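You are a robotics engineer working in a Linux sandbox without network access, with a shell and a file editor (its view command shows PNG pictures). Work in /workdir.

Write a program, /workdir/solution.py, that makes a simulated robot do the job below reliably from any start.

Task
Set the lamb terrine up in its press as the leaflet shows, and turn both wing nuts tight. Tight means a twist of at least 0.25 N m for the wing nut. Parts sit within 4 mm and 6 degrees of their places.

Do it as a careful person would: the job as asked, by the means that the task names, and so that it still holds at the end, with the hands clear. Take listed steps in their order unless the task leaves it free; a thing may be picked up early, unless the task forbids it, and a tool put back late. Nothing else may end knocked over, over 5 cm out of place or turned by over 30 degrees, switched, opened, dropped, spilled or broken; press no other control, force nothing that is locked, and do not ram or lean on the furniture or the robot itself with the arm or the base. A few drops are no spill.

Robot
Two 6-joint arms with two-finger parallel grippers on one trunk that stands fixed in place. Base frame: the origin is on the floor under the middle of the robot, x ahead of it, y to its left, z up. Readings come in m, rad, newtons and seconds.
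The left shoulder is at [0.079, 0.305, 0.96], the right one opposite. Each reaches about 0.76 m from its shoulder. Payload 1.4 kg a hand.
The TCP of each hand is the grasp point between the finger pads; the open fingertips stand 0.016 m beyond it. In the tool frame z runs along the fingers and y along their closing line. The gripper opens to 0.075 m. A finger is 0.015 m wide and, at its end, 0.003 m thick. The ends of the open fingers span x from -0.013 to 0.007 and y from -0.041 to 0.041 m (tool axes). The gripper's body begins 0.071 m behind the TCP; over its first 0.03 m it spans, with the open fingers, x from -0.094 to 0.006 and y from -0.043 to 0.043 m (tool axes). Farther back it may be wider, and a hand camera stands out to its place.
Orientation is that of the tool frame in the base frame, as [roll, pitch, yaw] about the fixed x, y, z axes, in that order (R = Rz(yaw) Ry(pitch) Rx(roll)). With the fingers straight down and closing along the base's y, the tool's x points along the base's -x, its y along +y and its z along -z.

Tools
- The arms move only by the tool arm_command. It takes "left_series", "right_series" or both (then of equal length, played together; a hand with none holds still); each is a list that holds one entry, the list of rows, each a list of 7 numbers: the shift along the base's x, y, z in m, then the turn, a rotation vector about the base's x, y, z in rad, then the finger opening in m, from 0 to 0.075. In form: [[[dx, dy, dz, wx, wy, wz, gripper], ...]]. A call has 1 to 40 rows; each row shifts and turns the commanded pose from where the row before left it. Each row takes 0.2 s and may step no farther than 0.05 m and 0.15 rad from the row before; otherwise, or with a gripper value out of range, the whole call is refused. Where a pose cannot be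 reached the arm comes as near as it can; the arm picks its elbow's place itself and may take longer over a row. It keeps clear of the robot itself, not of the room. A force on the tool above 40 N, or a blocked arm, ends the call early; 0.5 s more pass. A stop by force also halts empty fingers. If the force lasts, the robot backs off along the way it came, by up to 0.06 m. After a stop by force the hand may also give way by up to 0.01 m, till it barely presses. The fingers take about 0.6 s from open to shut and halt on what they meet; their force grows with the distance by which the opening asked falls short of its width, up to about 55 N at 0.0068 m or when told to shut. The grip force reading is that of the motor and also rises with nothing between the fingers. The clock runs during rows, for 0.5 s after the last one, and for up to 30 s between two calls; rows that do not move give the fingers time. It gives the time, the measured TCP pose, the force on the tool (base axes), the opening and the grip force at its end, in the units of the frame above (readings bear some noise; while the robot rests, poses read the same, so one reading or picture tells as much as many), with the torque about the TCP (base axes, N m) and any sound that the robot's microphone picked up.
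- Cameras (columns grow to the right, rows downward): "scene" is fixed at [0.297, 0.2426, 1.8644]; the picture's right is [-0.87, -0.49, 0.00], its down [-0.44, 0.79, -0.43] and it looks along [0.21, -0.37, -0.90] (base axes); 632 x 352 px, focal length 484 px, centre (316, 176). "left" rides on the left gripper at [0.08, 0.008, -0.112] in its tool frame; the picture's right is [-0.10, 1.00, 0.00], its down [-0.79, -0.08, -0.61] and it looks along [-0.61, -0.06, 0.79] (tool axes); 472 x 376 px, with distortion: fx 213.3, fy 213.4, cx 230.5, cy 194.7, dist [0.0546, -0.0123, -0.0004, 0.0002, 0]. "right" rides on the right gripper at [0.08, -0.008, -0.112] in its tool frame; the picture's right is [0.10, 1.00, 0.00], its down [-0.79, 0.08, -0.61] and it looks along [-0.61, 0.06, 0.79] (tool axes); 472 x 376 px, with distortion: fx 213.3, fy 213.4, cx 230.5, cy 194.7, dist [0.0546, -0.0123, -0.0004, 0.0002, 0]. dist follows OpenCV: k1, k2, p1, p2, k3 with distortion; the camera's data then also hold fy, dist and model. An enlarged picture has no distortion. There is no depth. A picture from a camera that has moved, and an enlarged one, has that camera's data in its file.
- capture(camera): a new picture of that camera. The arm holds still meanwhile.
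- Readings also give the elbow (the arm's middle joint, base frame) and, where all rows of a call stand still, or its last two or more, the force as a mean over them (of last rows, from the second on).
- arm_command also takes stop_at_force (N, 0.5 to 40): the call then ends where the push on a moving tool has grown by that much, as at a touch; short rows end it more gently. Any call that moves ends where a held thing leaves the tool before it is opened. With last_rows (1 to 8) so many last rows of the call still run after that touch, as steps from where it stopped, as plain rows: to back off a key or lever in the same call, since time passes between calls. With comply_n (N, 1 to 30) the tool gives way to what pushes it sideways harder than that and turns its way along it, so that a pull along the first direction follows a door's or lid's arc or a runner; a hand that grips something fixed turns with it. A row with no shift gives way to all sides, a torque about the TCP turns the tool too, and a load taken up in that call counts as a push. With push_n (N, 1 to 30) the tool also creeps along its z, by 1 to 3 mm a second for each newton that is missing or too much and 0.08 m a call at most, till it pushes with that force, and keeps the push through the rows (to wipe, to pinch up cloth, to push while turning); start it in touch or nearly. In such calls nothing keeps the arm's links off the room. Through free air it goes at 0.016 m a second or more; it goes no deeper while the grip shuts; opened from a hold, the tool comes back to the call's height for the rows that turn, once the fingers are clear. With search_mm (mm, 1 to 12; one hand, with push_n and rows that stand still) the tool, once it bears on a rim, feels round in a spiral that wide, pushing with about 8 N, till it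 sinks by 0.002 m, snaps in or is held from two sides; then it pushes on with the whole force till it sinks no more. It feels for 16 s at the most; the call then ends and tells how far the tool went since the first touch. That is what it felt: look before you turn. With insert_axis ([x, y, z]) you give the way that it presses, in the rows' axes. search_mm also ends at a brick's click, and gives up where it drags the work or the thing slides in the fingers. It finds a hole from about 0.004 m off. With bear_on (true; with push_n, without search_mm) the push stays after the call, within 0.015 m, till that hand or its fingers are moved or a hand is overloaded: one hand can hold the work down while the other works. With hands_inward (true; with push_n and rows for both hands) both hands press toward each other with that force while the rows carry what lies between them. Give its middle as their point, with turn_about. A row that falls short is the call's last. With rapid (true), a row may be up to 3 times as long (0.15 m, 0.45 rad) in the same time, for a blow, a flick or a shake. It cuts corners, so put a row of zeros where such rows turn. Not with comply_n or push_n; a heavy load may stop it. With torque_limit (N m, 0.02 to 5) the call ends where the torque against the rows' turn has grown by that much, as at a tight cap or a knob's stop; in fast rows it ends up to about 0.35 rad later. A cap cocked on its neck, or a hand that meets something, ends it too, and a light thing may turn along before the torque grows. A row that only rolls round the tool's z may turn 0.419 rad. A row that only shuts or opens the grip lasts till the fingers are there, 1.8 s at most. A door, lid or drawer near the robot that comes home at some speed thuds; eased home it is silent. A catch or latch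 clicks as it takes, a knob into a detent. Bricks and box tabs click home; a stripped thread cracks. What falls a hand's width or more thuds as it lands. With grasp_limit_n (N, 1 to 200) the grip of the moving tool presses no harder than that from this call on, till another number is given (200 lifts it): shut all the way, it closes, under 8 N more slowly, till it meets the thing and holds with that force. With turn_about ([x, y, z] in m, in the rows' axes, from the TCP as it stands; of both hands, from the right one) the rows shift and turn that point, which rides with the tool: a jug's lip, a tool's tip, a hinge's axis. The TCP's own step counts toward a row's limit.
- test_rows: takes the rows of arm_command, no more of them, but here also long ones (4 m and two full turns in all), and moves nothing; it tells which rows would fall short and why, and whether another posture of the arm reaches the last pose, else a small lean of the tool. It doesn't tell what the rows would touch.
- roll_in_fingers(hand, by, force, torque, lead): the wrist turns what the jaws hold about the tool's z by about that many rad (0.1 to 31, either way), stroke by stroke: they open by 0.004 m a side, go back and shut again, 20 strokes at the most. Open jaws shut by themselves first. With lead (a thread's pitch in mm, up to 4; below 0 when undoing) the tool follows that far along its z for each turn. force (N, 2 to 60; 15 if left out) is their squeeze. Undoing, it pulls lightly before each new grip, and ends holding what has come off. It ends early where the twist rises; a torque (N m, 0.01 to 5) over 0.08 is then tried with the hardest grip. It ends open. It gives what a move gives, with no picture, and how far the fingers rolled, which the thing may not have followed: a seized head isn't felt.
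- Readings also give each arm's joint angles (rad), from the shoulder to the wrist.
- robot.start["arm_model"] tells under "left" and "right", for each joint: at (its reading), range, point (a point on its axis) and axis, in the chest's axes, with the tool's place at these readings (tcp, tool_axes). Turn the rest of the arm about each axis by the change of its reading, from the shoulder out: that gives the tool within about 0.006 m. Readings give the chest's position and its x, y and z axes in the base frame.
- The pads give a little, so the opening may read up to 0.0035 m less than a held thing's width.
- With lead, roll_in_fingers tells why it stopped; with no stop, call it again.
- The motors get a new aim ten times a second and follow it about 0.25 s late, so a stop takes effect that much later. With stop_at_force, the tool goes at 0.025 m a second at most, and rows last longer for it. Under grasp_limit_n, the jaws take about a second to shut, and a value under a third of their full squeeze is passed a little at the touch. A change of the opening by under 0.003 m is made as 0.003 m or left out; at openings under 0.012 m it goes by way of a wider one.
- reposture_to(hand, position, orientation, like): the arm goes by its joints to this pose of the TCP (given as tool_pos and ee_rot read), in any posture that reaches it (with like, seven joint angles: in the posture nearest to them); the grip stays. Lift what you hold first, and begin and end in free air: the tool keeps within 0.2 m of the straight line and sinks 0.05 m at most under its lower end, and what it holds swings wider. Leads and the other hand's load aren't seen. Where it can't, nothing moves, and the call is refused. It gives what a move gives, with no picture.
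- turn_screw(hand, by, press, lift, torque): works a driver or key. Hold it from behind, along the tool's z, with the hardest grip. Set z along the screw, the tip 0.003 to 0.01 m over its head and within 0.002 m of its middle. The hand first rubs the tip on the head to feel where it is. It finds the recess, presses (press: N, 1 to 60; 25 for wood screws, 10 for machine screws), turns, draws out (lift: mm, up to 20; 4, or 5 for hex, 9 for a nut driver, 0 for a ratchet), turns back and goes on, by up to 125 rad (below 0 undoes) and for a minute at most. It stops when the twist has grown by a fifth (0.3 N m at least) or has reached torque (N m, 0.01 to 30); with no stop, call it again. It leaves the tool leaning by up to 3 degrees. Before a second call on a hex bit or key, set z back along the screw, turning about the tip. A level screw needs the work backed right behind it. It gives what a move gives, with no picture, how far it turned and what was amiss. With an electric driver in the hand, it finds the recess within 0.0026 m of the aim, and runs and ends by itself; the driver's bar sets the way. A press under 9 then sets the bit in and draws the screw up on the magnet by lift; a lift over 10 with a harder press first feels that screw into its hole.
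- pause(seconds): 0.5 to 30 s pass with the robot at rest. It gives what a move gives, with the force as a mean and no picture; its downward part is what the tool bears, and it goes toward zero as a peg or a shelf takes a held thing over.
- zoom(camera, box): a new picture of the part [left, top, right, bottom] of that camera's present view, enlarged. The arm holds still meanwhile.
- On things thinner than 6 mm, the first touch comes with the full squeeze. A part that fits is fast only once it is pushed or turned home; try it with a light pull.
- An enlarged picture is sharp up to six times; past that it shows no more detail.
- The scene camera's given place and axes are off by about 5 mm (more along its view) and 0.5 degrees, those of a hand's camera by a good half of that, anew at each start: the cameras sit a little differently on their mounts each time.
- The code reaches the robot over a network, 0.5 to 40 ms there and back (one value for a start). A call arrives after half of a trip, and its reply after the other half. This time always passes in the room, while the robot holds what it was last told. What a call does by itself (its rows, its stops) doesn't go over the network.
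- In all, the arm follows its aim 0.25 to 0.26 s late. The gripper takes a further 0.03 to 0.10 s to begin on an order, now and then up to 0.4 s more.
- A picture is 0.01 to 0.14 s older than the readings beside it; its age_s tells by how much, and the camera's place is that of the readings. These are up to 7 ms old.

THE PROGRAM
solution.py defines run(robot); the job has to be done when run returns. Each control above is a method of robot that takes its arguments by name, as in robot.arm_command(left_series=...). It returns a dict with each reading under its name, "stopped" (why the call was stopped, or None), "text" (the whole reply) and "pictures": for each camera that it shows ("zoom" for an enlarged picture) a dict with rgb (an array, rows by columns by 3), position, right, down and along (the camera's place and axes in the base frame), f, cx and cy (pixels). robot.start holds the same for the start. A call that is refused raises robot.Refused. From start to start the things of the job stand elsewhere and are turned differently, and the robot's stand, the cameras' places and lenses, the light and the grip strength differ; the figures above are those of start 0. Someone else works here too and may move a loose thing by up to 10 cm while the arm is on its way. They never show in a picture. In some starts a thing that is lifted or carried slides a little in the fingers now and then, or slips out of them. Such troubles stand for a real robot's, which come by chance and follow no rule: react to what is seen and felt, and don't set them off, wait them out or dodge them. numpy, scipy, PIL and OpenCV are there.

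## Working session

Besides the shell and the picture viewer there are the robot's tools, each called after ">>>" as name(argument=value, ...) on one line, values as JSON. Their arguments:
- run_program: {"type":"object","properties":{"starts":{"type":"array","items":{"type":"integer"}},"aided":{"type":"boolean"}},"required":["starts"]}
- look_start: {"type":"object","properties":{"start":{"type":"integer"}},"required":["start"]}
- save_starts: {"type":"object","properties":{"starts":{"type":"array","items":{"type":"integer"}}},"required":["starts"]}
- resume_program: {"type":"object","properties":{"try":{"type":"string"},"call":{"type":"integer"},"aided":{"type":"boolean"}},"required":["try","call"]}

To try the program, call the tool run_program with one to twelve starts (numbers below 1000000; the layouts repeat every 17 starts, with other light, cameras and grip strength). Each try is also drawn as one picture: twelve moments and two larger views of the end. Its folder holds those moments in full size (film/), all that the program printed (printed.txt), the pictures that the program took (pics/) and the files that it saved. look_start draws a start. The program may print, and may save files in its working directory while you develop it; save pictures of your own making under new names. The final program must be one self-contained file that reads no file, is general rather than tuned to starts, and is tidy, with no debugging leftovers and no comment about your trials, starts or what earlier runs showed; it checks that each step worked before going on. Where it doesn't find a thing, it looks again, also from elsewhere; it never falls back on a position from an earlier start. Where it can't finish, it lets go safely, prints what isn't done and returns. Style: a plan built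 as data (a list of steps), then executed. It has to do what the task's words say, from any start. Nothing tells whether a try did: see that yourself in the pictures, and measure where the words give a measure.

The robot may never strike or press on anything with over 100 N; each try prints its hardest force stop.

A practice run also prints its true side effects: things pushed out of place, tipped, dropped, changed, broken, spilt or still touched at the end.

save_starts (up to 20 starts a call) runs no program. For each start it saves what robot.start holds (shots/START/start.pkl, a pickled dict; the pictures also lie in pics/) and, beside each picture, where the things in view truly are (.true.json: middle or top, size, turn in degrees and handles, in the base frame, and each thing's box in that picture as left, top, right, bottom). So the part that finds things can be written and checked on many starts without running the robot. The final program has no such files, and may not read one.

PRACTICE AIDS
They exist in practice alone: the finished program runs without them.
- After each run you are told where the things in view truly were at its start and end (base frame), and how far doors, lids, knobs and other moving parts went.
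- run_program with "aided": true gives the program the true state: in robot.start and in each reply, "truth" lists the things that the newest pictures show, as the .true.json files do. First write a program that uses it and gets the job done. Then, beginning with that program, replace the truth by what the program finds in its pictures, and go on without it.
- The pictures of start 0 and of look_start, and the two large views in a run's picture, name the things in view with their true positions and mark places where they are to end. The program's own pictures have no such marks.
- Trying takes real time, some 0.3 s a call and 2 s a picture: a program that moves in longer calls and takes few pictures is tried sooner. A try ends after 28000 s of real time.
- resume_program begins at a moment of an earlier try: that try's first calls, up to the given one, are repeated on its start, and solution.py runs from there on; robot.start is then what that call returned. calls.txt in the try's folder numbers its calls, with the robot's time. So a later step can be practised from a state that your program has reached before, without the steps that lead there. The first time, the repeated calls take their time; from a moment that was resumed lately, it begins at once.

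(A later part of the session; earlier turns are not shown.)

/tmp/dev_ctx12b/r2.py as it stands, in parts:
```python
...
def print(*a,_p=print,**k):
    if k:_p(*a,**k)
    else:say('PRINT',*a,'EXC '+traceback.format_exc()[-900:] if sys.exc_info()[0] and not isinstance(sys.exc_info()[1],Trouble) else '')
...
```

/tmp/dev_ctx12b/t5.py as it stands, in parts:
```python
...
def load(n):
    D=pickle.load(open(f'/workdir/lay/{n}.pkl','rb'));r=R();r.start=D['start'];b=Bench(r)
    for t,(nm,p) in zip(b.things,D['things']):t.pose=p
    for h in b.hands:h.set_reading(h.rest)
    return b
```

```bash
cd /workdir; f=$(ls shots/*/pics/*scene*.true.json | head -1); echo $f; python - "$f" <<'E'
import json,sys
d=json.load(open(sys.argv[1]))
d=d if isinstance(d,list) else d.get('things',d)
for t in d:
    if isinstance(t,dict) and any(k in str(t.get('name')) for k in ('base','mould','pan','nut')): print(t)
E
ls runs/030_start119; tail -3 runs/030_start119/calls.txt; grep -n "middle" dev/dbg.py | head; sed -n 1,75p dev/c_parts.py
```

```text
shots/0/pics/000_scene.true.json
{'name': 'press base', 'centre': [0.739, -0.085, 0.816], 'size': [0.26, 0.125, 0.172], 'yaw': -97.0, 'tilt': 0, 'foot_top_z': [0.73, 0.902], 'box': [176, 124, 281, 241]}
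{'name': 'drip pan', 'centre': [0.57, 0.065, 0.748], 'size': [0.175, 0.089, 0.016], 'yaw': -90.0, 'tilt': 0, 'foot_top_z': [0.74, 0.756], 'box': [218, 230, 288, 311]}
{'name': 'terrine mould', 'centre': [0.474, 0.037, 0.77], 'size': [0.15, 0.058, 0.06], 'yaw': 93.0, 'tilt': 0, 'foot_top_z': [0.74, 0.8], 'box': [268, 240, 320, 314]}
{'name': 'wing nut', 'centre': [0.413, -0.129, 0.742], 'size': [0.043, 0.016, 0.02], 'yaw': -114.0, 'tilt': 90, 'foot_top_z': [0.734, 0.75], 'box': [345, 228, 360, 241]}
{'name': 'wing nut', 'centre': [0.442, -0.398, 0.748], 'size': [0.043, 0.016, 0.02], 'yaw': 125.0, 'tilt': 90, 'foot_top_z': [0.74, 0.756], 'box': [384, 135, 394, 150]}
calls.txt
film
film.png
pics
printed.txt
solution.py
1179 1652.2 s reposture_to
1180 1653.1 s arm_command
1181 1654.2 s arm_command
# ---------------------------------------------------------------- the things

TABLE = 0.73
BOARD = 0.01
POST, POST_TOP = 0.108, 0.172
FEET = np.array([(x, y, 0) for y in (0.047, -0.047) for x in (0.112, -0.112)])
FINGERTIP = 0.016
WIDE_OPEN, EMPTY = 0.075, 0.0004

# Colours in (log red/green, log blue/green): the middle, the width, and how far a window's glare may shift them.
GLARE = np.float32([-0.55, 0.83])
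GREEN = (-0.22, -0.02), (0.14, 0.18), 0.26
BLUE = (-0.42, 0.55), (0.4, 0.35), 0.01
BRASS = (0.31, -0.9), (0.17, 0.22), 0.6
PINE = (0.22, -0.28), (0.1, 0.14), 0.2
WALNUT = (0.3, -0.24), (0.11, 0.15), 0.33
MEAT = (0.36, -0.17), (0.12, 0.13), 0.18
STEEL = (-0.03, 0.05), (0.18, 0.18), 0.22


def add_fittings(shape):
    """The pegs and rails on the parts board."""
    for y in (0.025, 0.085):
        shape.drum(Y_AXIS * y, 0.003, BOARD, BOARD + 0.016)
        shape.block(Y_AXIS * (y - 0.12), 0.036, 0.008, BOARD, BOARD + 0.008)
    return shape


def board_shape(depth, fitted):
    shape = Shape(0.006)
    shape.box(ORIGIN, depth, 0.27, 0, BOARD, 0.002, 0.001, foot=0.5)
    return (add_fittings(shape) if fitted else shape).finish(0.012)


def blocks_shape(*spans):
    """Plain blocks, each given by its lowest and highest corner."""
    shape = Shape(1)
    for low, high in spans:
        shape.solid(list(itertools.product(*zip(low, high))))
    return shape.finish(0.03)


def base_shape():
    shape = Shape(0.005)
    shape.box(ORIGIN, 0.26, 0.125, 0.003, 0.025, 0.003, 0.0018, foot=0.4)
    for foot in FEET:
        shape.block(foot, 0.008, 0.008, 0, 0.003)
    for sign in (1, -1):
        foot = X_AXIS * sign * POST
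        shape.rod(foot, 0.004, 0.034, POST_TOP - 0.031)
        shape.rod(foot, 0.0038, POST_TOP - 0.029, POST_TOP - 0.001, spacing=0.002)
        shape.ring(foot + UP * POST_TOP, 0.0039, 1, fillet=0.0012, kind=OUTLINE, count=24)
        shape.drum(foot, 0.004, 0.025, POST_TOP)
        shape.drum(foot, 0.0075, 0.025, 0.0305)
        for x, y in ((0.05, 0.0495), (0.05, -0.0495), (0.0925, 0.025), (0.0925, -0.025)):
            stud = np.array([sign * x, y, 0.0])
            shape.rod(stud, 0.0035, 0.025, 0.029, spacing=0.002)
            shape.ring(stud + UP * 0.025, 0.0035, -1, kind=OUTLINE, weight=0.6, count=8)
            shape.block(stud, 0.006, 0.006, 0.025, 0.031)
    return shape.finish()


def pan_shape():
    shape = Shape(0.004)
    shape.frame(UP * 0.016, 0.175, 0.089, 0.008, 1, 1, 0.0005)
    shape.frame(UP * 0.016, 0.171, 0.085, 0.007, 1, -1, 0.0005)
    shape.frame(ORIGIN, 0.175, 0.089, 0.008, -1, 1, 0.002, weight=0.5)
    shape.walls(0.175, 0.089, 0.002, 0, 0.016)
    shape.block(ORIGIN, 0.175, 0.089, 0, 0.005)
    for sign in (1, -1):
        for rib in ((Y_AXIS * sign * 0.032, 0.075, 0.003), (X_AXIS * sign * 0.078, 0.003, 0.038)):
            shape.box(*rib, 0.005, 0.009, 0, 0.0012, foot=0)
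            shape.frame(rib[0] + UP * 0.005, *rib[1:], 0, -1, weight=0.6)
    return shape.finish()
```

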